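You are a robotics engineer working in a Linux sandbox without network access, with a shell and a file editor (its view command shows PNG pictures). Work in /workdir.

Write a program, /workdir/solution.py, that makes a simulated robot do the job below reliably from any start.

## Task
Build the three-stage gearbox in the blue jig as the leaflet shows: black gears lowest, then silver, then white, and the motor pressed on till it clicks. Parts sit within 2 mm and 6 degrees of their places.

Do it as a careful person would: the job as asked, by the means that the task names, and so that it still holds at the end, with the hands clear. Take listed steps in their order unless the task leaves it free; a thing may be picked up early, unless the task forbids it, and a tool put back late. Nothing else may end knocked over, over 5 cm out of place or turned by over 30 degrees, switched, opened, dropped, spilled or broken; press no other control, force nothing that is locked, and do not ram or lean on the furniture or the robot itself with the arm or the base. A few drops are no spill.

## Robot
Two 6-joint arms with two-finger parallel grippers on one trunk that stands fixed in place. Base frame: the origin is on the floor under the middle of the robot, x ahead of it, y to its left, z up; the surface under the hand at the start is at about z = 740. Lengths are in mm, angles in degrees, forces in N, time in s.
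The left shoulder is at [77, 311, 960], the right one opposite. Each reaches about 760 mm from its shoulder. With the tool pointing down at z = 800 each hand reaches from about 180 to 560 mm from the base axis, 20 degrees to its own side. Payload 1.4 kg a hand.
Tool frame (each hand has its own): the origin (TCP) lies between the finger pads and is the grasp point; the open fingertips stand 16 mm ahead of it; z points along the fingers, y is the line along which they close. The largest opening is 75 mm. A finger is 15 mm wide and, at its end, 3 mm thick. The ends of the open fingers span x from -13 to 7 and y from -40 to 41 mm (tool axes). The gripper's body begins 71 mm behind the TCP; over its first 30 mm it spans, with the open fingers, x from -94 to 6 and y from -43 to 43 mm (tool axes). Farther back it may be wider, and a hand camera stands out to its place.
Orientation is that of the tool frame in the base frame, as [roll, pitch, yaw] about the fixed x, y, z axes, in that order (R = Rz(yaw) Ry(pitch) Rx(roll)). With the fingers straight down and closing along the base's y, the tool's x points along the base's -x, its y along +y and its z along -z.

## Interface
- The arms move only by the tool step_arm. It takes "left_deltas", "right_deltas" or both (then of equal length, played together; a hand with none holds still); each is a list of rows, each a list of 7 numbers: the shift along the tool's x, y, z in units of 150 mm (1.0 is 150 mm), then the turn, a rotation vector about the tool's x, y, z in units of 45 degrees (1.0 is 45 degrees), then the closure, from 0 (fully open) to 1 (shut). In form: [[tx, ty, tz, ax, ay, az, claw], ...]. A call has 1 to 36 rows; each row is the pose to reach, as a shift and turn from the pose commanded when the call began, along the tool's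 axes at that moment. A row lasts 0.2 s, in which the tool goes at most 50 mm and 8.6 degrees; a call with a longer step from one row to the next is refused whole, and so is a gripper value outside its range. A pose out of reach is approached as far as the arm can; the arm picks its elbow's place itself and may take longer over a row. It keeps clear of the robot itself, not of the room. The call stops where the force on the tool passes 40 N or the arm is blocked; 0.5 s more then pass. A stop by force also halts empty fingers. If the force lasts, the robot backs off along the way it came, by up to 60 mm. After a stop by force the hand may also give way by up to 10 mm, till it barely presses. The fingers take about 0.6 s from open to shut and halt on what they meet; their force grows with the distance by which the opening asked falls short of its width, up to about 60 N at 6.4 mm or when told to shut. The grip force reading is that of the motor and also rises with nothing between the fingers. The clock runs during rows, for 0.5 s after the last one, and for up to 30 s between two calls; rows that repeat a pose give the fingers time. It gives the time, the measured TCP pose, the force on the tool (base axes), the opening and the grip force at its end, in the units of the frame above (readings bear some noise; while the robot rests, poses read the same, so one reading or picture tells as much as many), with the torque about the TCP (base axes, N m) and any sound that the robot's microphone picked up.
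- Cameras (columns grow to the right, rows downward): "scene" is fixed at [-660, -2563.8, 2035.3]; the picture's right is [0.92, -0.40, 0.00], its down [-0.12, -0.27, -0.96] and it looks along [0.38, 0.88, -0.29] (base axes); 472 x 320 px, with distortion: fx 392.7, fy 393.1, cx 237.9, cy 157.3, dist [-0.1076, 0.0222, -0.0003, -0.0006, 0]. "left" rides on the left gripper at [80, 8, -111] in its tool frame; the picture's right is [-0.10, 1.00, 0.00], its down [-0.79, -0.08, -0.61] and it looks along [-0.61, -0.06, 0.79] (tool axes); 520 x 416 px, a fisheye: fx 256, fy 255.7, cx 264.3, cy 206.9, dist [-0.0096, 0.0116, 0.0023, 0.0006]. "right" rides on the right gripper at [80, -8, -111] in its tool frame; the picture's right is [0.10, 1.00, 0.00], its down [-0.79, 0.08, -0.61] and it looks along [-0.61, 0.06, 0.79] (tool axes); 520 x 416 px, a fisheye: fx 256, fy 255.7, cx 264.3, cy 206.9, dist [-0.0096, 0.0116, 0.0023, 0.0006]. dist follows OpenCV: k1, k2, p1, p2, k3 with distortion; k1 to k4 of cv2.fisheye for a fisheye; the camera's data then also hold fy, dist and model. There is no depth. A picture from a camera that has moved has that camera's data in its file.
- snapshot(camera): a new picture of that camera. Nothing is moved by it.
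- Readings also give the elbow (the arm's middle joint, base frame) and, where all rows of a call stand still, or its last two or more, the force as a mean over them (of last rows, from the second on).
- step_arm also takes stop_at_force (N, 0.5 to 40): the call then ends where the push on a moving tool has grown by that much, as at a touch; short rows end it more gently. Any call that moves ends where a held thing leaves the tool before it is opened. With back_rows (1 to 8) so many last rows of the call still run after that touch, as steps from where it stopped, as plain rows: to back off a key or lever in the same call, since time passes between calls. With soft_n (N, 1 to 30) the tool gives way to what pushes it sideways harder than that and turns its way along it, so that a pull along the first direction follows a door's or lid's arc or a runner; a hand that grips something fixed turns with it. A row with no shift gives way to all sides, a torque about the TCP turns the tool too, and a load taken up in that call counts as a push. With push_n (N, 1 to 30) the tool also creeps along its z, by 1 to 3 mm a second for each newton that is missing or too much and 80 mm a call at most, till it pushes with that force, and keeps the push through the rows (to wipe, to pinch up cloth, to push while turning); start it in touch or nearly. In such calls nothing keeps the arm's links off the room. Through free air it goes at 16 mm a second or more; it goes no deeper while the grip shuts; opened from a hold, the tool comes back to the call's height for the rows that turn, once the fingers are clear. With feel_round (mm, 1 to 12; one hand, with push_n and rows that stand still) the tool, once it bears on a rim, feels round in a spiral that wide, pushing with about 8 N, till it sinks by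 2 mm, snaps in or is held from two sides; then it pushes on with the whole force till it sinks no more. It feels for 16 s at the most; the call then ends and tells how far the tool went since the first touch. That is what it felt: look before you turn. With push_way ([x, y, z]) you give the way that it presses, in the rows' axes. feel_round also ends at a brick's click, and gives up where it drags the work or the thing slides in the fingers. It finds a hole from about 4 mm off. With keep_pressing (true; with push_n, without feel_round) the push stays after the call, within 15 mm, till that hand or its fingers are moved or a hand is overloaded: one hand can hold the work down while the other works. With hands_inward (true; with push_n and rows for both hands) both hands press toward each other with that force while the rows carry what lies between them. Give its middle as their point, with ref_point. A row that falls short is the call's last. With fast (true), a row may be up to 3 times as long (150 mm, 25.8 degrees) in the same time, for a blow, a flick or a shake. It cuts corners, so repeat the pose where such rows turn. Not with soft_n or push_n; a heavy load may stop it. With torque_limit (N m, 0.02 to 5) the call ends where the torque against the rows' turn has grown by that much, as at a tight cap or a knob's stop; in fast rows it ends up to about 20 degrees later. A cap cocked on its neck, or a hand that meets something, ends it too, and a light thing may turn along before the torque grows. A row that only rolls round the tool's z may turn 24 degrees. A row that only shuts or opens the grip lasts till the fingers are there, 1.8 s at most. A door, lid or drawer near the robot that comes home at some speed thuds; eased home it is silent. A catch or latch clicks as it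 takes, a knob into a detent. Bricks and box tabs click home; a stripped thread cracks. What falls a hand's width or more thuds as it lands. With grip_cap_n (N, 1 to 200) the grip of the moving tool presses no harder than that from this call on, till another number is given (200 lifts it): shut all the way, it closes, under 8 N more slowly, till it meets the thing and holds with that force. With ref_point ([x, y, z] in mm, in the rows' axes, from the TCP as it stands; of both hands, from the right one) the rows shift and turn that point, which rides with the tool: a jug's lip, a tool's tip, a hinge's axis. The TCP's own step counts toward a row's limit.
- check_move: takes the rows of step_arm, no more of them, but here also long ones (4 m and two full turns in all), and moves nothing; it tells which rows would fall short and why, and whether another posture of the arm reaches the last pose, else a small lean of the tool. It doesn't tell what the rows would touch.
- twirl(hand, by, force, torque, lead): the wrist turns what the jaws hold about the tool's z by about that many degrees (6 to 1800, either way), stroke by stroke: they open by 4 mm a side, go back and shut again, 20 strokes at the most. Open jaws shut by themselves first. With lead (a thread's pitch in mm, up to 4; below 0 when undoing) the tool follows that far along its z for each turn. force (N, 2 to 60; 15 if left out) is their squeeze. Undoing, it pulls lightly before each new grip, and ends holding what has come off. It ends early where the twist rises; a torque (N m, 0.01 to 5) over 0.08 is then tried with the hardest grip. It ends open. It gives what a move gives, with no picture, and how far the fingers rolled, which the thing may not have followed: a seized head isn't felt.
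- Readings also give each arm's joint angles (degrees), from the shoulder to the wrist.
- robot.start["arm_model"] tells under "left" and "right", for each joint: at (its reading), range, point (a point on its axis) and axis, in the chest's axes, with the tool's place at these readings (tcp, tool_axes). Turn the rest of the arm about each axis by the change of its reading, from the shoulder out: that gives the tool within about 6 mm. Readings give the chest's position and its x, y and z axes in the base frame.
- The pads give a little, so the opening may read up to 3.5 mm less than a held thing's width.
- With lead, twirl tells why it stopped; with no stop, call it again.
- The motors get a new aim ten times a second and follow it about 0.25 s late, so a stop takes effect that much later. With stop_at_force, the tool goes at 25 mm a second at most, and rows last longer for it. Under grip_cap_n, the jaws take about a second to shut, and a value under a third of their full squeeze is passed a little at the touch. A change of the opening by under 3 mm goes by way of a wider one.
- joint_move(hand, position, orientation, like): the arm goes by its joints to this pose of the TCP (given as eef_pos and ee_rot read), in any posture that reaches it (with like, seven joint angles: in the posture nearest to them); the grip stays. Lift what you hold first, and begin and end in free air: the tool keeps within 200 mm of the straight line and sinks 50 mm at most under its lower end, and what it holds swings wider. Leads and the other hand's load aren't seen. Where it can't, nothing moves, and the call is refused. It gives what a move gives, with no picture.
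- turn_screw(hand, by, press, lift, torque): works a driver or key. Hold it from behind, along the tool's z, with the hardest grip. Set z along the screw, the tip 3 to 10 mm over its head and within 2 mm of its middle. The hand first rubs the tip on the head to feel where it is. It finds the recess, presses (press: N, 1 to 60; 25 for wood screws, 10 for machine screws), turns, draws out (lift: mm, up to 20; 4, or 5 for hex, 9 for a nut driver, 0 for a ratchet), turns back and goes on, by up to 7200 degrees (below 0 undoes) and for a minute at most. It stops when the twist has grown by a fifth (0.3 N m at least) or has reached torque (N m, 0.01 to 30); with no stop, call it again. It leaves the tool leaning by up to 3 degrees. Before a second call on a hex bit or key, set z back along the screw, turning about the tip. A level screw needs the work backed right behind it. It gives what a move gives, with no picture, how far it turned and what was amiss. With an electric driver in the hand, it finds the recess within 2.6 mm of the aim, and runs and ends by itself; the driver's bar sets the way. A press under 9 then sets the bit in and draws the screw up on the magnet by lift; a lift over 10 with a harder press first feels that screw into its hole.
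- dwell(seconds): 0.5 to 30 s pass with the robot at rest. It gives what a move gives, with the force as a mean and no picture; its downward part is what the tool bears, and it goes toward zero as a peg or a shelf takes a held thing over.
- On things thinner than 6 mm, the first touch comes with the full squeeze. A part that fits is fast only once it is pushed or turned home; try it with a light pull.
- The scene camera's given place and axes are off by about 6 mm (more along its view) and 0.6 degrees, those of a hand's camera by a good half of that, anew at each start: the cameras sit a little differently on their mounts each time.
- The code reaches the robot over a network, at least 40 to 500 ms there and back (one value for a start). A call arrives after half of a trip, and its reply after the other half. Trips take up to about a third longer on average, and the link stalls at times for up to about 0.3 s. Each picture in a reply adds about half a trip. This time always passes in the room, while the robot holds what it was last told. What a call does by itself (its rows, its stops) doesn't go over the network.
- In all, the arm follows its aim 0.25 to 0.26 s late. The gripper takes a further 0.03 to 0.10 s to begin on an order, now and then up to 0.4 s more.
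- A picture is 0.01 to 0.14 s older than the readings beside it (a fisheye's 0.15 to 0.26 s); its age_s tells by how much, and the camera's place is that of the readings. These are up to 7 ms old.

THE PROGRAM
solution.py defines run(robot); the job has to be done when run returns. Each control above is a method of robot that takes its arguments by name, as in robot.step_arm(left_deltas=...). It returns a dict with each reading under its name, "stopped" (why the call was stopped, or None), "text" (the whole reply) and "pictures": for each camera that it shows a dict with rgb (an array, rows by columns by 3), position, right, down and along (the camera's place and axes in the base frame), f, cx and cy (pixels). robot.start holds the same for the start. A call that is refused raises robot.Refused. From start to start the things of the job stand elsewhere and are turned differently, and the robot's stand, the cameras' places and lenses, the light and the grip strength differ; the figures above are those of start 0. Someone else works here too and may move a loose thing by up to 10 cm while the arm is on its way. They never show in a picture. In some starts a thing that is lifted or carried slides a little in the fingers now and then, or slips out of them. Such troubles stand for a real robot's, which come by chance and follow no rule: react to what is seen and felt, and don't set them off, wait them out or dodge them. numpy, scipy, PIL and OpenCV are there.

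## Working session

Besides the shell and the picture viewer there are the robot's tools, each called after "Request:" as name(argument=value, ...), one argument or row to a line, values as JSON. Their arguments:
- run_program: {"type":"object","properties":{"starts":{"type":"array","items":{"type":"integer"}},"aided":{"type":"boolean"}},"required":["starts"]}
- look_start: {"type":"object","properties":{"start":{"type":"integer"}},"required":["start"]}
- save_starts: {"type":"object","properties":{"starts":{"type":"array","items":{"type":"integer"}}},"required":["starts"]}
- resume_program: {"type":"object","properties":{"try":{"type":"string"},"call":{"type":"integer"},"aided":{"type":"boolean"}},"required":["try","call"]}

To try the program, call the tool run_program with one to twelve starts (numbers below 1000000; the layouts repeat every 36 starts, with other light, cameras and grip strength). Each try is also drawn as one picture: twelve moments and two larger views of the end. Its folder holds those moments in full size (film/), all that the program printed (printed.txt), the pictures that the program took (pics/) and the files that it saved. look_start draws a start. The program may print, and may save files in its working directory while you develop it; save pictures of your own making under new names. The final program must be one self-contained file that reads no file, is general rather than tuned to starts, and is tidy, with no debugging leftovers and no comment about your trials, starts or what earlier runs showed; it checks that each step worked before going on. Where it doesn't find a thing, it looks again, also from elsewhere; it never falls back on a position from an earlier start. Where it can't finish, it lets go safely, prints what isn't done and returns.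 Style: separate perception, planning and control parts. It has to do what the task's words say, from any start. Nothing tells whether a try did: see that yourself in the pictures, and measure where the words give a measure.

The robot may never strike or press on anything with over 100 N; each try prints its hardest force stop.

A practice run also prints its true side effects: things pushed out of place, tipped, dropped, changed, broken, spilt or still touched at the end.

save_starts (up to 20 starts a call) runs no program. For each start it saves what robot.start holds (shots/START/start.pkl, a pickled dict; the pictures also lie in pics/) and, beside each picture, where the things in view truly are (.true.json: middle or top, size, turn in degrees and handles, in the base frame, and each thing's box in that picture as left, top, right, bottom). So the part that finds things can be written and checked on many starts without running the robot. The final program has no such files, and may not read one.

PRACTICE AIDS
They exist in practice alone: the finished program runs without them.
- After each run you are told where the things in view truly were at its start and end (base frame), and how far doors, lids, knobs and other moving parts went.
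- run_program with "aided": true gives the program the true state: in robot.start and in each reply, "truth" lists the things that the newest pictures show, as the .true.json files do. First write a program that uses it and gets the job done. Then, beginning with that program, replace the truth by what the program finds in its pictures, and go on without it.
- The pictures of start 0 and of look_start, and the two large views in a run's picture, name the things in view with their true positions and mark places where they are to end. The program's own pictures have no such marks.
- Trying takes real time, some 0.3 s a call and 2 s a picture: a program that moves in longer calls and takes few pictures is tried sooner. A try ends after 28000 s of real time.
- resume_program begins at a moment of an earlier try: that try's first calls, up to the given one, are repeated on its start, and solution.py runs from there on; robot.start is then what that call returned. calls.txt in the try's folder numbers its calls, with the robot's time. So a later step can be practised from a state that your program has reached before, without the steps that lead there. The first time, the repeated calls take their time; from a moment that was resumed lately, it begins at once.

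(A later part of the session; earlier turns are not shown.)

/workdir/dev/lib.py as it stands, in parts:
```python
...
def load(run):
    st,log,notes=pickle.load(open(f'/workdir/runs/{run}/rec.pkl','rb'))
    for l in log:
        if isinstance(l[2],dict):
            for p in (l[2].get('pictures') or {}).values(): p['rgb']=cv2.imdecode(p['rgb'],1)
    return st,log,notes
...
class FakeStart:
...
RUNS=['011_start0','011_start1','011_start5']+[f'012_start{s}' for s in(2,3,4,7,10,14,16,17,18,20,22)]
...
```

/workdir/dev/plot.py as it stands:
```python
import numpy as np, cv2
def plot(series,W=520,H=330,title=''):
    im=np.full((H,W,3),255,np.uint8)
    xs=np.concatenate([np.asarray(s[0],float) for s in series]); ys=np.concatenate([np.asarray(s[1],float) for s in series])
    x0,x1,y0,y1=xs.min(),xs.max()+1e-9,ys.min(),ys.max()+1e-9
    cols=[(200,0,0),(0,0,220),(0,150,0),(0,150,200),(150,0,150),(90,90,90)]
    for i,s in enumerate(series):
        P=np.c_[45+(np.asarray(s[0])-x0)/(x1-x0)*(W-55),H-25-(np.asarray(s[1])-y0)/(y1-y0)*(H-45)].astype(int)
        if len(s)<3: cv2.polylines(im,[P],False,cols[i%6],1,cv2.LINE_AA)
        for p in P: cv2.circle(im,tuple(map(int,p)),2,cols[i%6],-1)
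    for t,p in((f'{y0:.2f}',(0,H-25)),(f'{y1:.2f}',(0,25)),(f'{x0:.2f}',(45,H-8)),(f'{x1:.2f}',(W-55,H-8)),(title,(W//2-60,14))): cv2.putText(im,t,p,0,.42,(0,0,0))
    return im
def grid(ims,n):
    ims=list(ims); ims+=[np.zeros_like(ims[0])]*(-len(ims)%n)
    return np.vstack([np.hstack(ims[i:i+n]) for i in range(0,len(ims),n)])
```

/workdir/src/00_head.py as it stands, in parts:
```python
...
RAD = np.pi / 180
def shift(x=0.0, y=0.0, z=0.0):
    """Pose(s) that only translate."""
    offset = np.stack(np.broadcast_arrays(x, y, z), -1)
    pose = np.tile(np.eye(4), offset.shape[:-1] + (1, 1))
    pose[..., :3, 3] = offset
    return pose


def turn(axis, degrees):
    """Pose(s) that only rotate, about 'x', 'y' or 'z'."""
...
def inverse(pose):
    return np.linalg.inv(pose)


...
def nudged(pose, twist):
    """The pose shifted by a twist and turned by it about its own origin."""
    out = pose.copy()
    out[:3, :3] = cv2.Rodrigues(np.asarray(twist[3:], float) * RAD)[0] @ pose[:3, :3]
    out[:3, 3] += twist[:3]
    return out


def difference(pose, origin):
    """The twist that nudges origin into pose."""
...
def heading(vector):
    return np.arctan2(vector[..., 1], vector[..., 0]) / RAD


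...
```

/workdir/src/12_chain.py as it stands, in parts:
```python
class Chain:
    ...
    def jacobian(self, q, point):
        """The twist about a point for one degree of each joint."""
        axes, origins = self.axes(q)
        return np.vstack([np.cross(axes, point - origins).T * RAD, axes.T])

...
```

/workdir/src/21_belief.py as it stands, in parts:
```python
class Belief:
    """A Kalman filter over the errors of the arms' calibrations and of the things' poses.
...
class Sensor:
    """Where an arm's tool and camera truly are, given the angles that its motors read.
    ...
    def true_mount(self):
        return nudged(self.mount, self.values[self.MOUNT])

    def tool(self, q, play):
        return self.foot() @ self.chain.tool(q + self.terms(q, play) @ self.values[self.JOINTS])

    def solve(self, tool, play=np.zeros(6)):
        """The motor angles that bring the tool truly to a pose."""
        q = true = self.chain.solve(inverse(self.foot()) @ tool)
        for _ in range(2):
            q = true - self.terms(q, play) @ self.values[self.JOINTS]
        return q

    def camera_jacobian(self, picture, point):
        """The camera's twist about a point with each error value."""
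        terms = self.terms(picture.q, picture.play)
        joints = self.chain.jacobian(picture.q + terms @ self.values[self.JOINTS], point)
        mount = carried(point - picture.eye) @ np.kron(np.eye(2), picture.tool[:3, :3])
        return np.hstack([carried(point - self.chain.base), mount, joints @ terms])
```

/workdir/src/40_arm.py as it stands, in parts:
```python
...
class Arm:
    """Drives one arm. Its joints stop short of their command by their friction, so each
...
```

```bash
cd /workdir; cat dev/lib.py dev/c1.py dev/c7.py dev/x1.py dev/rec.py dev/build.py
```

```text
import os; os.environ['OMP_NUM_THREADS']=os.environ['OPENBLAS_NUM_THREADS']='1'
import sys,glob,pickle,time,json; sys.path.insert(0,'/workdir/dev')
for _f in sorted(glob.glob('/workdir/src/*.py')): exec(compile(open(_f).read(),_f,'exec'))
from plot import grid,plot
np.set_printoptions(precision=2,suppress=True,linewidth=200)
def load(run):
    st,log,notes=pickle.load(open(f'/workdir/runs/{run}/rec.pkl','rb'))
    for l in log:
        if isinstance(l[2],dict):
            for p in (l[2].get('pictures') or {}).values(): p['rgb']=cv2.imdecode(p['rgb'],1)
    return st,log,notes
def bgr(p,gamma=.75): return np.ascontiguousarray((255*(np.asarray(p)[...,::-1]/255.)**gamma).astype(np.uint8))
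class FakeStart:
    def __init__(s,st): s.start=st
def setup(run):
    st,log,notes=load(run); B=Belief(); arms={n:Arm(FakeStart(st),n,B) for n in('right','left')}
    pics=[]
    for n in notes:
        rep=log[n[2]][2]; p=Picture(rep['pictures'][n[1]],arms[n[1]].sensor,n[3],n[4]); p.tag=n[0]; p.name=n[1]; p.truth=rep.get('truth'); pics.append(p)
    return B,arms,pics
def draw(p,things,sc=3,half=75,gamma=.75,text='',others=None,c=None):
    uv=np.vstack([visible_edges(p,t,[o for o in (others or things) if o is not t])[0] for t in things])
    if c is None: c=p.project(apply(things[0].pose,things[0].kind.shape.middle))
    c=np.clip(np.array(c).astype(int),half,[520-half,416-half]); x0,y0=c-half
    im=cv2.resize(bgr(p.rgb[y0:y0+2*half,x0:x0+2*half],gamma),None,fx=sc,fy=sc,interpolation=cv2.INTER_CUBIC)
    for u in ((uv-[x0,y0]+.5)*sc-.5): cv2.circle(im,(int(round(u[0])),int(round(u[1]))),1 if sc>2.5 else 0,(0,0,255),-1)
    im=np.ascontiguousarray(im[::-1,::-1]); cv2.putText(im,text,(3,16),0,.5,(0,255,255),1); return im
RUNS=['011_start0','011_start1','011_start5']+[f'012_start{s}' for s in(2,3,4,7,10,14,16,17,18,20,22)]
def ready(run):
    B,arms,pics=setup(run); vals,J=pickle.load(open('/workdir/dev/calibs.pkl','rb'))[run]
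    for n,a in arms.items(): a.sensor.values[:]=vals[n]
    for p in pics: p.place()
    return B,arms,pics,J
def truths(pics):
    th={}
    for p in pics:
        for t in p.truth or []: th[(t['name'],tuple(t['centre']))]=t
    return list(th.values())
def orthoT(pics,T,x0,x1,y0,y1,res,pw=8):
    X,Y=np.meshgrid(np.arange(x0,x1,res),np.arange(y1,y0,-res)); P=apply(T,np.dstack([X,Y,0*X]).reshape(-1,3)); acc=np.zeros((len(P),3)); W=np.zeros(len(P))
    for p in pics:
        d=length(P-p.eye); w=p.shows(P,4)*((p.eye[2]-P[:,2])/d**2*300)**pw
        im=cv2.remap(p.rgb,p.project(P).reshape(*X.shape,2).astype(np.float32),None,cv2.INTER_CUBIC).reshape(-1,3); acc+=im*w[:,None]; W+=w
    return np.clip(acc/(W[:,None]+1e-30),0,255).reshape(*X.shape,3)
KN={'gear cover':COVER,'ball bearing':BEARING,'output spindle':SPINDLE,'planet carrier':CARRIER,'geared motor':MOTOR,'gear tray':TRAY,'leaflet':LEAFLET,**{k.name+' gear':k for k in PLANETS+RINGS}}
def truth_thing(t):
    k=KN[t['name']]; return Thing(k,shift(*t['centre'][:2],t['foot_top_z'][0])@turn('z',t['yaw']+(90 if k in(SPINDLE,CARRIER,LEAFLET) else 0)))
def rows_for(B,p,t): return B.rows((t,np.eye(6)),(p.sensor,-p.sensor.camera_jacobian(p,t.pose[:3,3])))
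from lib import *
from types import SimpleNamespace as NS
import re
def rows_for(B,p,t): return B.rows((t,np.eye(6)),(p.sensor,-p.sensor.camera_jacobian(p,t.pose[:3,3])))
def observe(B,p,t,others=(),update=True):
    p.place(); H=rows_for(B,p,t); f=fit_edges(p,t,B.spread(H)+np.diag([.2**2]*3+[.05**2]*3),others)
    if update and f.support>.45 and f.surprise<40: B.update(H,f.measured,f.noise); p.place()
    return f
def calib(run,shape=JIG.shape,verbose=False):
    B,arms,pics=setup(run); J=[float(v) for v in re.search(r'jig \[(.*)\]',open(f'/workdir/runs/{run}/printed.txt').read())[1].split()]
    jig=Thing(NS(shape=shape),shift(J[0],J[1],TABLE)); B.reset(jig,np.diag([15,15,.1,.03,.03,6])**2)
    V=[p for p in pics if p.tag=='jig']; best=None
    for yaw in range(60,125,10):
        jig.pose=shift(J[0],J[1],TABLE)@turn('z',yaw); f=observe(B,V[0],jig,update=False)
        if best is None or f.support>best[0]: best=(f.support,heading(f.pose[:3,0]))
    jig.pose=shift(J[0],J[1],TABLE)@turn('z',best[1]); out=[]
    for p in V:
        p.sensor.moved_to(p.q); before=difference(jig.pose,np.eye(4)); e0=p.place(); f=observe(B,p,jig); out.append(f)
        if verbose: print(p.name,round(f.support,2),f.count,round(f.surprise,1),f.measured)
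    return B,arms,pics,jig,V,out
if __name__=='__main__':
    ims=[]
    for r in RUNS:
        t=time.time(); B,arms,pics,jig,V,out=calib(r,verbose=r==RUNS[0])
        print(r,jig.pose[:3,3],round(heading(jig.pose[:3,0]),1),np.array([f.support for f in out]),np.array([f.surprise for f in out]).round(0),'%.1fs'%(time.time()-t))
        ims.append(draw(V[-2],[Thing(jig.kind,out[-2].pose)],2.2,90))
    cv2.imwrite('/workdir/view/a.png',grid(ims,5))
from c1 import *
out={}
for r in RUNS[int(sys.argv[1])::2]:
    B,arms,pics,jig,V,_=calib(r); jig.kind=JIG
    for a in arms.values(): B.reset(a.sensor,np.diag(Sensor.SPREAD**2)); a.sensor.values[12+6:]=Sensor.USUAL[18:]
    B.reset(jig,np.diag([15,15,.1,.03,.03,6])**2); obs=[]
    things=[truth_thing(t) for t in truths(pics) if t['tilt']<1]
    for t in things: B.reset(t,np.diag([.4,.4,.3,.2,.2,1.5])**2)
    true={t:t.pose.copy() for t in things}
    for p in V:
        p.sensor.moved_to(p.q); f=observe(B,p,jig); obs.append((pics.index(p),'jig',None,inverse(p.pose)@f.pose,f))
    plate=Thing(KIT_PLATE,jig.pose@shift(258,-1)); B.reset(plate,np.diag([4,4,.1,.03,.03,1])**2)
    things=[jig,plate]+things; obs=[]
    for p in V+sorted([p for p in pics if p.tag=='survey'],key=lambda p:length(p.eye-jig.pose[:3,3])):
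        p.sensor.moved_to(p.q); p.place()
        for t in sorted(things,key=lambda t:-t.kind.shape.radius):
            if t.kind in(TRAY,LEAFLET) or length(t.middle()-p.eye)>420 or (t is not plate and not p.shows(t.middle()[None])[0]): continue
            p.place(); C=p.pose.copy(); T=t.pose.copy()
            f=observe(B,p,t,[o for o in things if o is not t and o.kind is not LEAFLET and length(o.middle()-t.middle())<o.kind.shape.radius+t.kind.shape.radius+70])
            if f.count: obs.append(dict(pic=pics.index(p),arm=p.name,q=p.q,play=p.play,kind=t.kind.name,thing=things.index(t),C=C,T=T,true=true.get(t),measured=f.measured,noise=f.noise,support=f.support,surprise=f.surprise,count=f.count))
    print(r,len(obs),'bad',sum(o['support']<.45 or o['surprise']>40 for o in obs),'median surprise',np.median([o['surprise'] for o in obs]).round(1),'plate',(inverse(jig.pose)@plate.pose)[:3,3],heading((inverse(jig.pose)@plate.pose)[:3,0]).round(2),'jig',jig.pose[:3,3])
    for a in arms.values(): a.sensor.values[36:]=0
    pickle.dump((obs,{n:a.sensor.values for n,a in arms.items()},jig.pose,plate.pose),open(f'obs_{r}.pkl','wb'))
def hand_pose(arm, azimuth, radius, z, pitch, yaw=0.):
    return shift(*arm.chain.base[:2]) @ turn('z', azimuth) @ shift(radius, 0, z) @ turn('y', 180 - pitch) @ turn('z', -yaw)
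def viewq(arm, X, yaw, pitch, ang, d):
    az = heading(X - arm.chain.base)
    R = turn('z', az) @ turn('y', 180 - pitch) @ turn('z', -yaw)
    ray = R[:3, :3] @ [-np.sin(ang * RAD), 0, np.cos(ang * RAD)]
    T = shift(*(X - d * ray - R[:3, :3] @ arm.sensor.mount[:3, 3])) @ R
    q = arm.chain.solve(T)
    return q if arm.chain.margin(q) > 6 and T[2, 3] > 850 else None
def run(robot):
    B = Belief(); arms = [Arm(robot, n, B) for n in ('right', 'left')]
    park = lambda a: a.move(a.chain.solve(hand_pose(a, 65 * a.side, 330, 980, 0)))
    for a in arms[::-1]: park(a)
    cands = []
    def snap(a, tag):
        p = a.picture(); robot.notes.append((tag, a.name, len(robot.log) - 1, a.play.copy(), a.opening, a.command.copy(), a.q.copy(), a.lag.copy())); return p
    for a in arms:
        for az, r, pitch in [(50, 500, 15), (20, 500, 15), (-10, 500, 15), (-38, 500, 15), (-36, 330, 0), (0, 310, 0), (36, 310, 0)]:
            a.move(a.chain.solve(hand_pose(a, az * a.side, r, 930, pitch))); p = snap(a, 'survey')
            R, G, Bl = cv2.split(p.rgb); m = ((Bl > 1.25 * G) & (Bl > 1.7 * R) & (Bl > 25)).astype(np.uint8)
            n, lab, st, ce = cv2.connectedComponentsWithStats(m)
            for i in range(1, n):
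                if st[i, 4] < 300: continue
                X = p.at_height(np.argwhere(lab == i)[:, ::-1].astype(float), 775.)
                c = X.mean(0); ext = np.percentile(length(X - c), 98)
                if 30 < ext < 60 and 250 < c[0] < 700 and p.shows(c + 55 * np.array([[1, 0, 0], [-1, 0, 0], [0, 1, 0], [0, -1, 0]])).all(): cands.append(c)
        park(a)
    J = np.median(cands, 0); print('jig', J.round(), len(cands))
    for a in arms:
        a.move(a.chain.solve(hand_pose(a, heading(J - a.chain.base), 400, 950, 10)))
        for yaw, pitch, ang, d in [(0, 10, 10, 240), (55, 15, 15, 220), (30, 30, 20, 200), (-30, 30, 10, 220), (-55, 10, 25, 230), (0, 0, 35, 250)]:
            for extra in range(0, 40, 5):
                q = viewq(a, J, yaw, pitch + extra, ang, d)
                if q is not None: a.move(q); snap(a, 'jig'); break
        a.move(a.chain.solve(hand_pose(a, heading(J - a.chain.base), 400, 950, 10))); park(a)
    print('lag', arms[0].lag.round(2).tolist())
import pickle, time, traceback
_run = run
class Recorder:
    def __init__(s, robot):
        s._r = robot; s.start = robot.start; s.Refused = robot.Refused; s.log = []; s.notes = []
    def __getattr__(s, name):
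        f = getattr(s._r, name)
        def call(**kw):
            t = time.time()
            try: out = f(**kw)
            except s.Refused as e:
                s.log.append((name, kw, str(e), 0)); raise
            o = dict(out)
            if o.get('pictures'): o['pictures'] = {k: {**p, 'rgb': cv2.imencode('.png', p['rgb'])[1]} for k, p in o['pictures'].items()}
            s.log.append((name, kw, o, time.time() - t)); return out
        return call
def run(robot):
    r = Recorder(robot); t = time.time()
    try: _run(r)
    except Exception: print(traceback.format_exc()[-900:])
    pickle.dump((r.start, r.log, r.notes), open('rec.pkl', 'wb'))
    print('calls', len(r.log), 'pics', sum(l[0] == 'snapshot' for l in r.log), 'real %.0f cpu %.0f' % (time.time() - t, time.process_time()))
"""build.py [extra dev files]: src/*.py (+ extras, + recorder) -> solution.py ; 'final' = no extras"""
import sys,glob
def source(): return ''.join(open(f).read() for f in sorted(glob.glob('/workdir/src/*.py')))
if __name__=='__main__':
    s=source()
    if sys.argv[1:]!=['final']:
        for f in sys.argv[1:]+['rec']: s+='\n\n'+open(f'/workdir/dev/{f}.py').read()
    open('/workdir/solution.py','w').write(s); compile(s,'solution.py','exec'); print(s.count('\n'),'lines')
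```

```bash
cd /workdir; ls runs | tail -30; ls view | head -80; ls shots | head -30; cat runs/012_start3/printed.txt; ls runs/012_start3
```

```text
005_start0
006_start0
006_start1
006_start2
007_start0
007_start1
008_start1
009_start0
009_start1
009_start20
009_start9
010_start0
010_start1
010_start36
010_start37
011_start0
011_start1
011_start5
012_start10
012_start14
012_start16
012_start17
012_start18
012_start2
012_start20
012_start22
012_start3
012_start4
012_start7
012_start8
a.png
a1.png
a2.png
a3.png
a4.png
b.png
c.png
cal0.png
cal1.png
cal36.png
cal37.png
0
1
10
11
12
13
14
15
16
17
18
19
2
20
21
22
23
3
4
5
6
7
8
9
jig [523.  -3. 775.] 7
lag [[-0.33, -1.41, -1.0, -0.66, -0.6, -0.59], [0.37, 1.19, 0.67, 0.62, 0.52, 0.61]]
calls 58 pics 24 real 141 cpu 1
calls.txt
film
film.png
pics
printed.txt
rec.pkl
solution.py
```

View /workdir/start0/pics/000_right.png

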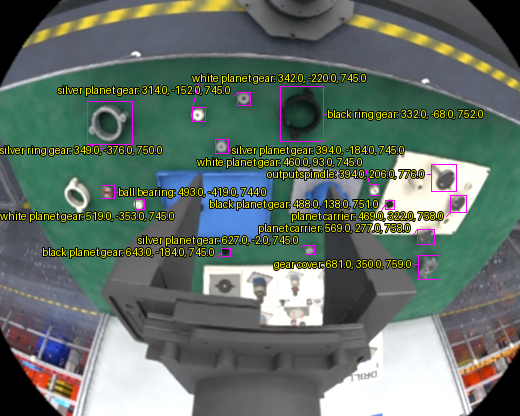

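```bash
cd /workdir/dev; cat > b1.py <<'EOF'
from lib import *
# batch fit with a flexible model, empirical Bayes
D={}
for r in RUNS:
    obs,vals,J,P=pickle.load(open(f'obs_{r}.pkl','rb'))
    st=pickle.load(open(f'/workdir/runs/{r}/rec.pkl','rb'))[0]
    B=Belief(); arms={n:Arm(FakeStart(st),n,B) for n in('right','left')}
    good=[o for o in obs if o['support']>.55 and o['surprise']<30]
    print(r,len(obs),len(good),st['chest position'],st['chest axes'][2],J[:3,3],heading(J[:3,0]).round(1))
    for n in arms: print('   ',n,vals[n][:12],vals[n][12:18],vals[n][24:30])
    D[r]=(good,vals,J,P,arms)
EOF
python3 b1.py; cat /workdir/shots/3/pics/000_right.true.json | head -c 1500
```

```text
011_start0 162 115 [-0.1, 0.2, 959.9] [0.0, 0.0, 1.0] [475.65   0.34 740.5 ] 90.1
    right [-4.54 -3.76 -1.53  0.05 -1.12 -0.    3.05 -0.13 -1.22 -0.27 -0.17  0.05] [-0.33  0.43  0.51 -1.57 -1.27  1.66] [0.   0.04 0.   0.68 0.66 0.  ]
    left [ 6.35  3.32  1.28  0.17 -0.81 -0.    0.18  0.12 -7.53 -0.05 -0.09 -0.02] [-0.31  2.22 -0.5   1.7  -0.59  0.2 ] [ 0.   -0.03 -0.05  0.02  0.67  0.  ]
011_start1 139 129 [0.1, -0.1, 959.8] [0.0, 0.0, 1.0] [ 425.64 -150.4   740.36] 90.0
    right [11.41 -1.01 -1.89 -0.1  -0.19 -0.    3.05 -2.76 -0.25 -0.4  -0.45  0.12] [-0.03  0.26 -0.02  2.79 -0.34 -1.92] [ 0.   -0.01  0.02  0.74  0.66 -0.  ]
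    left [-8.17  1.45  1.01 -0.33 -0.77 -0.    2.63  0.72 -2.59 -0.19 -0.15 -0.06] [-0.4   0.23 -0.3  -2.18 -0.88 -0.19] [ 0.    0.18 -0.02 -0.2   0.66 -0.  ]
011_start5 140 134 [0.1, -0.0, 960.0] [0.0, 0.0, 1.0] [ 525.55 -100.37  740.22] 90.0
    right [ 8.08  0.57 -1.79  0.21 -0.75  0.    0.61  1.34  3.74  0.22 -0.13 -0.08] [ 0.94  1.88 -0.36  2.17  2.59 -0.77] [ 0.   -0.12 -0.05  0.8   0.65  0.  ]
    left [ 5.32 -1.66  1.9  -0.02 -0.89  0.   -1.03  1.32  0.17 -0.05 -0.13 -0.1 ] [ 0.49  2.65 -1.65  2.91 -0.07  3.18] [ 0.    0.05 -0.1  -0.28  0.65  0.  ]
012_start2 138 135 [0.0, -0.2, 960.0] [0.0, 0.0, 1.0] [ 475.75 -100.32  740.27] 90.0
    right [ 2.09  1.4  -0.68  0.46 -1.53  0.    0.62 -1.19  2.29 -0.14 -0.14  0.03] [ 0.66  2.01  0.35 -0.18  2.07 -1.88] [ 0.   -0.04 -0.04  0.46  0.65 -0.  ]
    left [-5.75  0.5  -0.25  0.64 -0.63  0.    2.75 -1.04 -0.12 -0.02  0.27 -0.01] [ 0.13  1.4  -1.04 -0.98 -0.63 -0.56] [ 0.    0.01 -0.07 -0.2   0.64  0.  ]
012_start3 149 134 [0.0, 0.0, 959.9] [0.0, 0.0, 1.0] [525.55  -0.15 740.31] 90.1
    right [ 9.45 -3.86 -0.68  0.19 -1.31 -0.    1.78 -0.73 -2.15 -0.3  -0.53  0.17] [-0.61  1.79  0.08  2.37 -2.18 -0.57] [ 0.   -0.06  0.01  0.79  0.66 -0.  ]
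    left [-0.35 -2.4  -1.61  0.13 -0.53 -0.   -0.62  1.78 -4.73 -0.18 -0.09  0.01] [-0.54  1.04 -0.1  -0.22 -1.97 -1.6 ] [ 0.   -0.01 -0.07  0.51  0.68  0.  ]
012_start4 145 138 [-0.1, 0.1, 959.9] [0.0, 0.0, 1.0] [425.07  49.8  740.34] 90.0
    right [ 3.79  3.21 -1.88  0.2  -1.03  0.    5.29 -2.04 -7.26 -0.07  0.03  0.06] [ 0.59  1.09  0.39  0.66  2.29 -1.5 ] [ 0.   -0.03 -0.03  0.61  0.66  0.  ]
    left [ 8.95 -2.29 -2.32  0.61 -1.35 -0.    1.84  1.29  0.34 -0.11 -0.22  0.  ] [-0.06  2.32 -1.06  3.32 -0.63  5.93] [ 0.   -0.03 -0.01  0.51  0.66  0.  ]
012_start7 140 30 [0.0, -0.2, 960.1] [0.0, 0.0, 1.0] [540.43 -60.56 740.18] 88.8
    right [ 3.78  0.88 -1.07  0.06 -1.05 -0.    1.32  1.25  1.38 -0.39 -0.07 -0.03] [-1.92  0.32  1.04 -1.53 -1.48 -1.24] [ 0.   -0.01  0.01  0.59  0.66  0.  ]
    left [-0.77  3.18  0.42  0.12 -0.64 -0.   -1.69 -0.7  -3.34 -0.21 -0.47 -0.01] [-0.5   1.32 -1.06 -4.02  1.23 -4.47] [ 0.    0.08 -0.1  -0.24  0.66 -0.  ]
012_start10 155 150 [0.2, -0.0, 960.1] [0.0, 0.0, 1.0] [425.25  -0.16 740.39] 90.1
    right [-0.96 -1.4  -1.7  -0.03 -1.15 -0.   -0.48  3.53  0.42  0.09 -0.26 -0.15] [-0.12  0.91  0.5  -0.7  -0.57 -1.8 ] [ 0.   -0.04 -0.02  0.72  0.65  0.  ]
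    left [ 8.7   1.81 -2.12  0.17 -1.49  0.    1.7   0.91 -4.8   0.05 -0.33 -0.07] [ 0.39  2.46 -0.6   2.84  0.46  0.2 ] [ 0.   -0.   -0.    0.33  0.66 -0.  ]
012_start14 150 145 [-0.1, 0.0, 960.1] [0.0, 0.0, 1.0] [ 475.53 -150.21  740.36] 89.9
    right [ 2.17 -2.47  0.22  0.25 -0.88 -0.    5.58 -1.03 -3.9  -0.02 -0.21  0.08] [-0.34  0.81  0.69 -0.09 -0.65  1.78] [ 0.   -0.    0.    0.53  0.66  0.  ]
    left [ 0.04 -1.58  0.98  0.7  -1.42  0.   -0.2  -1.36 -2.11 -0.26  0.14  0.04] [ 0.25  1.42 -1.03  0.75 -0.53  1.1 ] [ 0.    0.12 -0.03 -0.04  0.65 -0.  ]
012_start16 148 140 [-0.0, 0.2, 959.9] [0.0, 0.0, 1.0] [475.47  50.07 740.34] 90.1
    right [-5.11 -2.72 -2.11 -0.08 -0.66 -0.    4.39 -5.15 -7.93 -0.02 -0.34  0.15] [-0.22  0.15  0.51 -1.67 -1.31  0.33] [ 0.    0.01 -0.02  0.41  0.66  0.  ]
    left [ 9.01 -0.13 -2.3   0.02 -1.01 -0.   -3.03 -2.33  4.21 -0.2  -0.15  0.12] [-0.1   1.95 -0.66  2.39 -0.18  2.05] [ 0.    0.01 -0.    0.34  0.67 -0.  ]
012_start17 144 131 [0.0, -0.1, 960.0] [0.0, 0.0, 1.0] [476.13  50.07 740.32] 90.0
    right [-4.32  2.42 -1.85 -0.06 -0.69  0.   -4.15 -1.26  5.98 -0.26  0.1   0.07] [ 0.3   0.66  0.43 -1.87  1.85 -0.9 ] [ 0.   -0.02 -0.01  0.26  0.68  0.  ]
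    left [-6.13  0.68 -0.01 -0.09 -1.42 -0.   -4.27 -3.07  4.12 -0.51 -0.5   0.04] [-0.33  1.09  0.25 -2.06 -0.49 -0.52] [ 0.    0.04 -0.01  0.33  0.66  0.  ]
012_start18 129 126 [-0.1, 0.0, 959.9] [0.0, 0.0, 1.0] [ 525.48 -100.2   740.33] 90.1
    right [ 9.39  0.25 -1.01  0.25 -0.88 -0.    3.11  0.78 -3.97 -0.02 -0.06  0.03] [-0.02  1.38 -0.18  2.63 -0.04 -1.04] [ 0.   -0.04 -0.02  0.87  0.65 -0.  ]
    left [ 4.86  1.92  1.86  0.15 -0.69  0.    0.9  -2.19 -4.19 -0.07 -0.18  0.08] [ 0.36  1.77 -1.77  3.21  0.71  4.06] [ 0.    0.14 -0.1  -0.3   0.65 -0.  ]
012_start20 149 111 [0.0, -0.1, 960.2] [0.0, 0.0, 1.0] [424.45  50.42 740.32] 90.1
    right [ 4.65 -3.41 -3.   -0.02 -0.42  0.   -0.03 -3.38  3.19 -0.3  -0.15  0.21] [ 0.02  1.25 -0.08  1.26 -0.22  2.23] [ 0.   -0.1  -0.04  0.53  0.67 -0.  ]
    left [11.02  3.31 -2.88 -0.09 -0.99 -0.    8.3   0.1  -9.08 -0.49 -0.39 -0.1 ] [-0.24  2.71 -1.48  4.47 -0.39 -2.1 ] [ 0.   -0.06  0.03  0.75  0.68  0.  ]
012_start22 166 150 [0.0, 0.2, 960.0] [0.0, 0.0, 1.0] [475.52  49.9  740.44] 89.9
    right [10.94 -2.16 -3.72  0.27 -1.1   0.    0.39 -0.33  2.76 -0.39 -0.4   0.17] [ 0.01  1.59 -0.08  2.82  0.22  3.09] [ 0.   -0.04  0.01  0.91  0.64  0.  ]
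    left [-6.66  2.19  0.91  0.24 -0.39 -0.    1.27 -1.59 -2.36 -0.48 -0.41  0.08] [-0.06  0.62 -0.24 -1.79  0.82  0.75] [ 0.    0.02 -0.03  0.23  0.65 -0.  ]
{"time_s": 0.0, "things": [{"name": "gear cover", "centre": [511.0, 215.0, 765.0], "size": [81.0, 58.0, 39.0], "yaw": -72.0, "tilt": 0, "foot_top_z": [746.0, 785.0], "box": [477, 223, 496, 240]}, {"name": "ball bearing", "centre": [538.0, -448.0, 744.0], "size": [26.0, 26.0, 8.0], "yaw": -117.0, "tilt": 0, "foot_top_z": [740.0, 748.0], "box": [254, 230, 266, 242]}, {"name": "output spindle", "centre": [539.0, 109.0, 770.0], "size": [43.0, 43.0, 60.0], "yaw": 105.0, "tilt": 0, "foot_top_z": [740.0, 800.0], "box": [453, 230, 471, 251]}, {"name": "black planet gear", "centre": [477.0, -90.0, 745.0], "size": [15.0, 15.0, 10.0], "yaw": 11.0, "tilt": 0, "foot_top_z": [740.0, 750.0], "box": [411, 211, 419, 221]}, {"name": "black planet gear", "centre": [518.0, -185.0, 749.0], "size": [15.0, 15.0, 10.0], "yaw": -43.0, "tilt": 0, "foot_top_z": [744.0, 754.0]}, {"name": "black planet gear", "centre": [618.0, -9.0, 745.0], "size": [15.0, 15.0, 10.0], "yaw": -67.0, "tilt": 0, "foot_top_z": [740.0, 750.0], "box": [412, 252, 419, 259]}, {"name": "black ring gear", "centre": [400.0, 19.0, 752.0], "size": [81.0, 58.0, 23.0], "yaw": -135.0, "tilt": 0, "foot_top_z": [740.0, 763.0], "box": [449, 178, 471, 205]}, {"name": "planet carrier", "centre": [554.0, 351.0, 758.0], "size": [43.0, 43.0, 24.0], "yaw": -137.0, "tilt": 0, "foot_top_z": [746.0, 769.0], "box": [493, 231, 503, 242]}, {"name": "silver planet gear", "centre": [673.0, -421.0, 745.0], "size": [15.0, 15.0, 10.0], "yaw": -73.0, "tilt"
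```

```bash
cd /workdir/dev; cat > b2.py <<'EOF'
from lib import *
# batch fit with broad priors; look at where the TCP error is small
def hand_pose(arm, azimuth, radius, z, pitch, yaw=0.):
    return shift(*arm.chain.base[:2]) @ turn('z', azimuth) @ shift(radius, 0, z) @ turn('y', 180 - pitch) @ turn('z', -yaw)
class P:
    def __init__(s,o,sen): s.q,s.play,s.sensor=o['q'],o['play'],sen; s.tool=sen.tool(s.q,s.play); s.pose=s.tool@sen.true_mount(); s.eye=s.pose[:3,3]
SP=Sensor.SPREAD.copy(); SP[:6]=[10,10,10,1.5,1.5,1.5]; SP[24:30]=[.01,.3,.3,.5,.5,.5]; SP[6:9]=3
def batch(r,SP=SP,US=Sensor.USUAL,it=3):
    obs,vals,J,Pl=pickle.load(open(f'obs_{r}.pkl','rb'))
    st=pickle.load(open(f'/workdir/runs/{r}/rec.pkl','rb'))[0]
    B=Belief(); arms={n:Arm(FakeStart(st),n,B) for n in('right','left')}
    good=[o for o in obs if o['support']>.55 and o['surprise']<30 and o['kind'] not in('motor','bearing')]
    ids=sorted({o['thing'] for o in good}); T0={}; 
    for o in good: T0[o['thing']]=o['true'] if o['true'] is not None else (J if o['thing']==0 else Pl)
    pics=sorted({o['pic'] for o in good})
    n=72+6*len(ids)+6*len(pics); x=np.zeros(n); mu=np.zeros(n); sd=np.zeros(n)
    for k,a in enumerate(arms): x[36*k:36*k+36]=vals[a][:36]; mu[36*k:36*k+36]=US[:36]; sd[36*k:36*k+36]=SP[:36]
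    for k,i in enumerate(ids): sd[72+6*k:78+6*k]=[20,20,.3,.03,.03,3] if i<2 else [.35,.35,.35,.2,.2,1]
    b0=72+6*len(ids); sd[b0:]=np.tile(SP[36:],len(pics))
    for _ in range(it):
        A=np.diag(sd**-2.); g=(mu-x)/sd**2; chi=[]
        for o in good:
            k=list(arms).index(o['arm']); s=arms[o['arm']].sensor; ip=b0+6*pics.index(o['pic']); it_=72+6*ids.index(o['thing'])
            s.values=np.r_[x[36*k:36*k+36],x[ip:ip+6]]; p=P(o,s); T=nudged(T0[o['thing']],x[it_:it_+6])
            res=o['measured']-difference(o['C']@inverse(p.pose)@T,o['T'])
            Jc=-s.camera_jacobian(p,T[:3,3]); idx=np.r_[36*k:36*k+36,ip:ip+6,it_:it_+6]; H=np.c_[Jc,np.eye(6)]
            W=inverse(o['noise']); c=res@W@res; w=1/(1+c/20); chi.append(c)
            A[np.ix_(idx,idx)]+=w*H.T@W@H; g[idx]+=w*H.T@W@res
        x=x+np.linalg.solve(A,g)
    C=inverse(A)
    for k,a in enumerate(arms): arms[a].sensor.values=np.r_[x[36*k:36*k+36],np.zeros(6)]
    return arms,x,C,np.array(chi),x[b0:].reshape(-1,6)
if __name__=='__main__':
    X=[];E=[];out={}
    for r in RUNS:
        if r in('012_start7',): continue
        arms,x,C,chi,dr=batch(r); print(r,'chi',np.median(chi).round(1),'drift',dr.std(0))
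        for k,(n,a) in enumerate(arms.items()):
            v=a.sensor.values; print('   %5s'%n,v[:6].round(1),v[6:9].round(1),v[12:18].round(1),v[24:30].round(1)); X.append(v[:36]); out[r,n]=(v[:36],C[36*k:36*k+36,36*k:36*k+36])
            e=[]
            for az,rad,z,pit in itertools.product((-30,0,30),(250,350,450),(780,900),(0,)):
                q=a.chain.solve(hand_pose(a,az*a.side,rad,z,pit)); e.append(a.sensor.tool(q,np.zeros(6))[:3,3]-a.chain.tool(q)[:3,3])
            E.append(e)
    X=np.array(X);E=np.array(E); print(X.mean(0),X.std(0),np.sqrt(np.diag(C))[:36],sep='\n'); pickle.dump(out,open('b2.pkl','wb'))
    for k,c in enumerate(itertools.product((-30,0,30),(250,350,450),(780,900),(0,))): print(c,E[:,k].mean(0),E[:,k].std(0))
EOF
time python3 b2.py
```

```text
011_start0 chi 2.3 drift [0.05 0.02 0.02 0.06 0.04 0.1 ]
   right [-5.5 -4.  -3.1  0.1 -1.1 -0.2] [ 2.3  0.1 -1.1] [-0.2  0.1  0.2 -1.2 -1.2  1.7] [0.  0.1 0.  0.6 0.7 0. ]
    left [ 8.3  3.2  0.5  0.1 -0.8 -0.2] [ 0.   0.3 -5.9] [-0.2  1.5 -0.1  1.9 -0.7  0.1] [ 0.   0.  -0.1  0.1  0.7  0. ]
011_start1 chi 2.5 drift [0.05 0.02 0.02 0.07 0.06 0.08]
   right [13.  -1.2 -5.7 -0.1 -0.1 -0. ] [ 2.7 -2.7 -0.8] [-0.  -0.6 -0.   3.3 -0.4 -1.8] [ 0.   0.1 -0.   0.7  0.7 -0. ]
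    left [-10.2   0.    3.6  -0.2  -0.7  -0.1] [ 2.2  0.6 -1.8] [-0.1  0.3 -0.1 -2.6 -0.8 -0. ] [ 0.   0.2 -0.  -0.1  0.7 -0. ]
011_start5 chi 2.4 drift [0.04 0.03 0.01 0.05 0.04 0.07]
   right [10.   0.7 -5.9  0.2 -0.6  0.6] [0.4 1.4 2.9] [ 0.4  0.8  0.1  2.6  2.6 -0.7] [ 0.  -0.  -0.2  0.7  0.7  0. ]
    left [ 6.4 -2.1 -0.3  0.2 -0.7  0.3] [-1.1  1.5 -0.2] [ 0.2  1.9 -0.9  3.2  0.   3.1] [ 0.   0.1 -0.4 -0.4  0.7  0. ]
012_start2 chi 2.0 drift [0.05 0.03 0.02 0.06 0.05 0.07]
   right [ 2.9  2.  -4.2  0.4 -1.5  0.4] [ 0.3 -1.4  1.6] [ 0.3  1.4  0.5  0.3  2.  -1.9] [ 0.   0.  -0.1  0.3  0.7 -0. ]
    left [-6.6 -0.1 -0.3  0.7 -0.6  0.1] [ 2.  -0.9  0.8] [ 0.1  1.1 -0.4 -0.9 -0.6 -0.5] [ 0.   0.  -0.3 -0.2  0.6  0. ]
012_start3 chi 2.4 drift [0.04 0.06 0.05 0.1  0.04 0.08]
   right [11.8 -4.3 -5.7  0.3 -1.4 -0.3] [ 1.5 -1.1 -1.7] [-0.2  0.8 -0.1  3.  -2.2 -0.3] [ 0.   0.   0.   1.   0.7 -0. ]
    left [ 0.7 -2.1 -6.   0.  -0.7 -0.4] [-1.5  1.8 -3.7] [-0.3  1.1  0.2  0.4 -2.1 -1.6] [ 0.  -0.1 -0.3  0.6  0.7  0. ]
012_start4 chi 2.0 drift [0.04 0.03 0.02 0.08 0.05 0.08]
   right [ 4.8  3.8 -5.9  0.2 -1.1  0.3] [ 4.9 -2.1 -7.9] [ 0.2  0.4  0.2  1.3  2.2 -1.4] [ 0.   0.1 -0.1  0.4  0.7  0. ]
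    left [12.1 -2.7 -7.8  0.6 -1.2 -0.1] [1.6 1.4 0.4] [-0.1  0.6 -0.3  4.  -0.8  5.8] [ 0.   0.1 -0.2  0.4  0.7  0. ]
012_start10 chi 1.9 drift [0.04 0.03 0.01 0.06 0.05 0.05]
   right [-1.  -1.1 -3.1  0.  -1.2 -0.1] [-0.8  3.6  0.5] [-0.1  0.7  0.4 -0.4 -0.5 -1.8] [ 0.   0.  -0.   0.7  0.7  0. ]
    left [10.3  2.  -5.9  0.2 -1.5  0.2] [ 1.3  1.1 -5. ] [ 0.1  1.5 -0.5  3.4  0.4  0.1] [ 0.   0.1 -0.1  0.2  0.7 -0. ]
012_start14 chi 1.7 drift [0.04 0.04 0.03 0.08 0.03 0.07]
   right [ 2.9 -2.7 -1.7  0.2 -0.9 -0.2] [ 5.2 -1.2 -3.7] [-0.1  0.4  0.4  0.2 -0.7  1.9] [0.  0.  0.1 0.5 0.7 0. ]
    left [ 0.2 -1.5  2.5  0.4 -1.4 -0. ] [-0.5 -1.2 -1.1] [-0.   1.  -0.2  0.6 -0.8  1. ] [ 0.   0.2 -0.2 -0.1  0.6  0. ]
012_start16 chi 2.4 drift [0.04 0.03 0.02 0.06 0.05 0.08]
   right [-5.6 -2.6 -2.7 -0.  -0.7 -0.2] [ 3.7 -5.3 -7.4] [-0.1 -0.1  0.3 -1.5 -1.4  0.4] [0.  0.1 0.  0.5 0.7 0. ]
    left [10.3 -0.2 -4.2 -0.1 -1.1 -0.1] [-3.1 -2.   3.4] [-0.1  1.4 -0.2  2.6 -0.3  2.1] [ 0.   0.1 -0.1  0.2  0.7 -0. ]
012_start17 chi 2.0 drift [0.06 0.01 0.02 0.08 0.06 0.07]
   right [-4.3  2.7 -6.4  0.1 -0.8  0.2] [-4.6 -1.5  5.3] [ 0.1  0.1  0.3 -1.2  1.8 -0.9] [ 0.   0.1 -0.1  0.2  0.7  0. ]
    left [-6.8  0.9  0.  -0.1 -1.4 -0.2] [-4.7 -3.   4.8] [-0.2  0.9  0.2 -2.  -0.6 -0.5] [ 0.   0.1 -0.1  0.4  0.7  0. ]
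012_start18 chi 2.5 drift [0.05 0.03 0.02 0.05 0.04 0.07]
   right [11.3  0.4 -4.2  0.2 -0.8 -0. ] [ 2.9  0.7 -3.7] [-0.   0.4 -0.1  3.1 -0.1 -0.9] [ 0.   0.1  0.   0.8  0.7 -0. ]
    left [ 5.7  2.5  4.2  0.3 -0.6  0.2] [ 0.9 -2.2 -3.2] [ 0.1  1.2 -0.7  3.   0.8  4. ] [ 0.   0.2 -0.4 -0.3  0.7 -0. ]
012_start20 chi 2.3 drift [0.05 0.03 0.03 0.08 0.05 0.08]
   right [ 6.3 -3.3 -7.3  0.1 -0.5 -0. ] [-0.5 -3.1  1.9] [-0.   0.4  0.2  1.6 -0.4  2.3] [ 0.   0.  -0.1  0.3  0.7  0. ]
    left [13.9  4.  -6.3 -0.  -0.9 -0.2] [ 7.7  0.3 -7.7] [-0.2  1.5 -1.3  5.3 -0.5 -2.3] [ 0.   0.1 -0.1  0.7  0.7  0. ]
012_start22 chi 3.3 drift [0.04 0.05 0.04 0.08 0.04 0.08]
   right [ 14.3  -2.4 -12.3   0.3  -1.1   0.1] [-0.1 -0.7  1.2] [ 0.  -0.1  0.2  3.9  0.1  3.4] [ 0.   0.2 -0.2  0.6  0.7  0. ]
    left [-8.2  2.3  3.1  0.2 -0.5 -0. ] [ 0.7 -1.7 -1.5] [-0.   1.  -0.5 -1.9  0.7  0.8] [ 0.   0.  -0.   0.3  0.7 -0. ]
[ 3.73 -0.21 -3.27  0.15 -0.91 -0.01  0.9  -0.67 -1.3  -0.13 -0.16  0.01 -0.01  0.76 -0.09  1.24 -0.13  0.46  0.02 -0.    0.01  0.02 -0.   -0.1   0.    0.08 -0.11  0.34  0.67  0.   -0.17 -0.08 -0.02
 -0.07 -0.08 -0.13]
[7.58 2.43 3.94 0.21 0.35 0.22 2.76 1.89 3.59 0.16 0.17 0.04 0.17 0.6  0.43 2.17 1.19 2.02 0.06 0.04 0.07 0.04 0.   0.06 0.   0.07 0.12 0.35 0.01 0.   0.02 0.03 0.03 0.03 0.02 0.02]
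[0.73 0.61 2.49 0.12 0.14 0.98 0.54 0.63 1.35 0.09 0.09 0.24 0.98 0.5  0.55 0.4  0.12 0.26 0.07 0.11 0.1  0.11 0.12 0.08 0.01 0.08 0.2  0.27 0.5  0.5  0.03 0.03 0.04 0.04 0.04 0.04]
(-30, 250, 780, 0) [ 1.65  0.3  -1.93] [1.89 6.23 2.39]
(-30, 250, 900, 0) [ 1.41 -0.28 -1.37] [2.   5.54 2.66]
(-30, 350, 780, 0) [ 1.45  0.25 -2.39] [1.69 6.31 2.05]
(-30, 350, 900, 0) [ 1.17 -0.3  -2.01] [1.77 5.63 2.07]
(-30, 450, 780, 0) [ 1.01  0.34 -3.01] [1.53 6.61 1.9 ]
(-30, 450, 900, 0) [ 0.52 -0.06 -2.93] [1.5  6.06 1.86]
(0, 250, 780, 0) [ 0.46  0.88 -1.39] [0.8  2.16 2.51]
(0, 250, 900, 0) [ 0.48  0.56 -0.82] [0.85 1.97 2.85]
(0, 350, 780, 0) [ 0.32  0.85 -1.62] [0.79 2.19 2.12]
(0, 350, 900, 0) [ 0.29  0.53 -1.23] [0.92 1.96 2.25]
(0, 450, 780, 0) [-0.09  0.82 -2.02] [1.23 2.42 1.86]
(0, 450, 900, 0) [-0.36  0.5  -1.93] [1.39 2.17 1.86]
(30, 250, 780, 0) [ 0.87  1.3  -1.88] [1.91 4.07 2.75]
(30, 250, 900, 0) [ 0.63  1.25 -1.32] [1.5  3.76 3.17]
(30, 350, 780, 0) [ 0.82  1.3  -2.31] [1.73 4.31 2.47]
(30, 350, 900, 0) [ 0.54  1.2  -1.93] [1.44 3.95 2.69]
(30, 450, 780, 0) [ 0.53  1.15 -2.91] [1.9  4.72 2.31]
(30, 450, 900, 0) [ 0.04  0.9  -2.83] [1.85 4.37 2.36]
real	0m11.163s
user	0m7.362s
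sys	0m0.148s
```

```bash
cd /workdir/dev; cat > k1.py <<'EOF'
from lib import *
for r in RUNS[:6]:
    st,log,notes=pickle.load(open(f'/workdir/runs/{r}/rec.pkl','rb')); B=Belief(); arms={n:Arm(FakeStart(st),n,B) for n in('right','left')}
    for name in arms:
        T=[];E=[]
        for n in notes:
            if n[1]!=name: continue
            rep=log[n[2]-1][2]; a=arms[name]; q=n[6]
            J=a.chain.jacobian(q,a.chain.tool(q)[:3,3])/RAD; J[:3]/=1000; J[3:]*=RAD
            T.append(J.T@np.r_[rep[name+'_force'],rep[name+'_wrist_torque']]); E.append((n[5]-q)*RAD)
        T=np.array(T);E=np.array(E); k=-(T*E).sum(0)/(E*E).sum(0)
        print(r,name,k,(T+k*E).std(0),T.std(0))
print(log[5][2]['text']); print(log[5][2].keys()); c=arms['right'].chain; print(c.offset,c.link,c.upper,c.fore,c.shoulder,c.base,c.low,c.high)
EOF
python3 k1.py
```

```text
011_start0 right [ 19.35 -56.93  37.59 -56.64   4.19   6.39] [0.23 0.56 2.53 2.15 0.1  0.18] [0.27 1.29 2.77 2.36 0.11 0.19]
011_start0 left [ 32.44 -39.91 114.78 -96.94   1.03   7.36] [0.21 1.   1.78 2.   0.14 0.17] [0.35 1.44 2.84 2.49 0.14 0.18]
011_start1 right [  36.05   -6.36  125.38 -109.14   -2.22    2.72] [0.27 1.2  1.32 1.01 0.1  0.13] [0.33 1.22 2.44 1.8  0.1  0.13]
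011_start1 left [ 54.3  -35.24 163.11 -37.11  -4.51  10.32] [0.31 1.17 1.82 2.35 0.14 0.18] [0.48 1.37 2.72 2.4  0.15 0.21]
011_start5 right [ 11.12 -50.17 218.38 -56.99   2.45   4.02] [0.2  0.93 1.51 2.31 0.07 0.18] [0.22 1.42 2.91 2.47 0.07 0.18]
011_start5 left [  35.49  -42.27  119.86 -141.6     1.61    2.87] [0.28 1.18 1.58 2.29 0.11 0.09] [0.33 1.58 2.85 2.65 0.11 0.09]
012_start2 right [  36.89  -39.42  139.92 -142.15   -1.49    5.13] [0.26 0.89 1.26 1.48 0.12 0.16] [0.32 1.26 2.66 2.1  0.12 0.16]
012_start2 left [ 47.56 -38.34  43.48 -26.32  -4.66  11.17] [0.37 1.1  2.59 2.47 0.18 0.2 ] [0.54 1.43 2.81 2.52 0.19 0.22]
012_start3 right [  31.31  -50.74  106.79 -109.12   -1.03   11.07] [0.36 0.86 1.94 2.26 0.1  0.2 ] [0.41 1.55 2.97 2.56 0.1  0.23]
012_start3 left [ 37.85 -29.18  97.99 -26.24   0.45  13.43] [0.23 1.29 1.7  2.1  0.1  0.17] [0.29 1.4  2.48 2.13 0.1  0.2 ]
012_start4 right [  30.74  -44.79  137.33 -126.38   -3.58    5.83] [0.21 0.56 1.53 1.99 0.11 0.19] [0.3  1.22 2.74 2.37 0.12 0.2 ]
012_start4 left [  34.16  -46.49  173.22 -126.83    0.79    3.76] [0.31 0.96 1.39 1.86 0.15 0.15] [0.39 1.42 2.93 2.41 0.15 0.16]
taken
dict_keys(['stopped', 'text', 'taken', 'truth', 'pictures'])
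[ 43.98   0.02 166.27] 73.97720268384973 263.9866852702993 252.25465307898688 19.994499243541966 [  60. -300.  960.] [-148.01  -88.01  -11.75  -74.25  -88.   -118.  ] [172.99 117.99 161.25 101.75  88.   118.  ]
```

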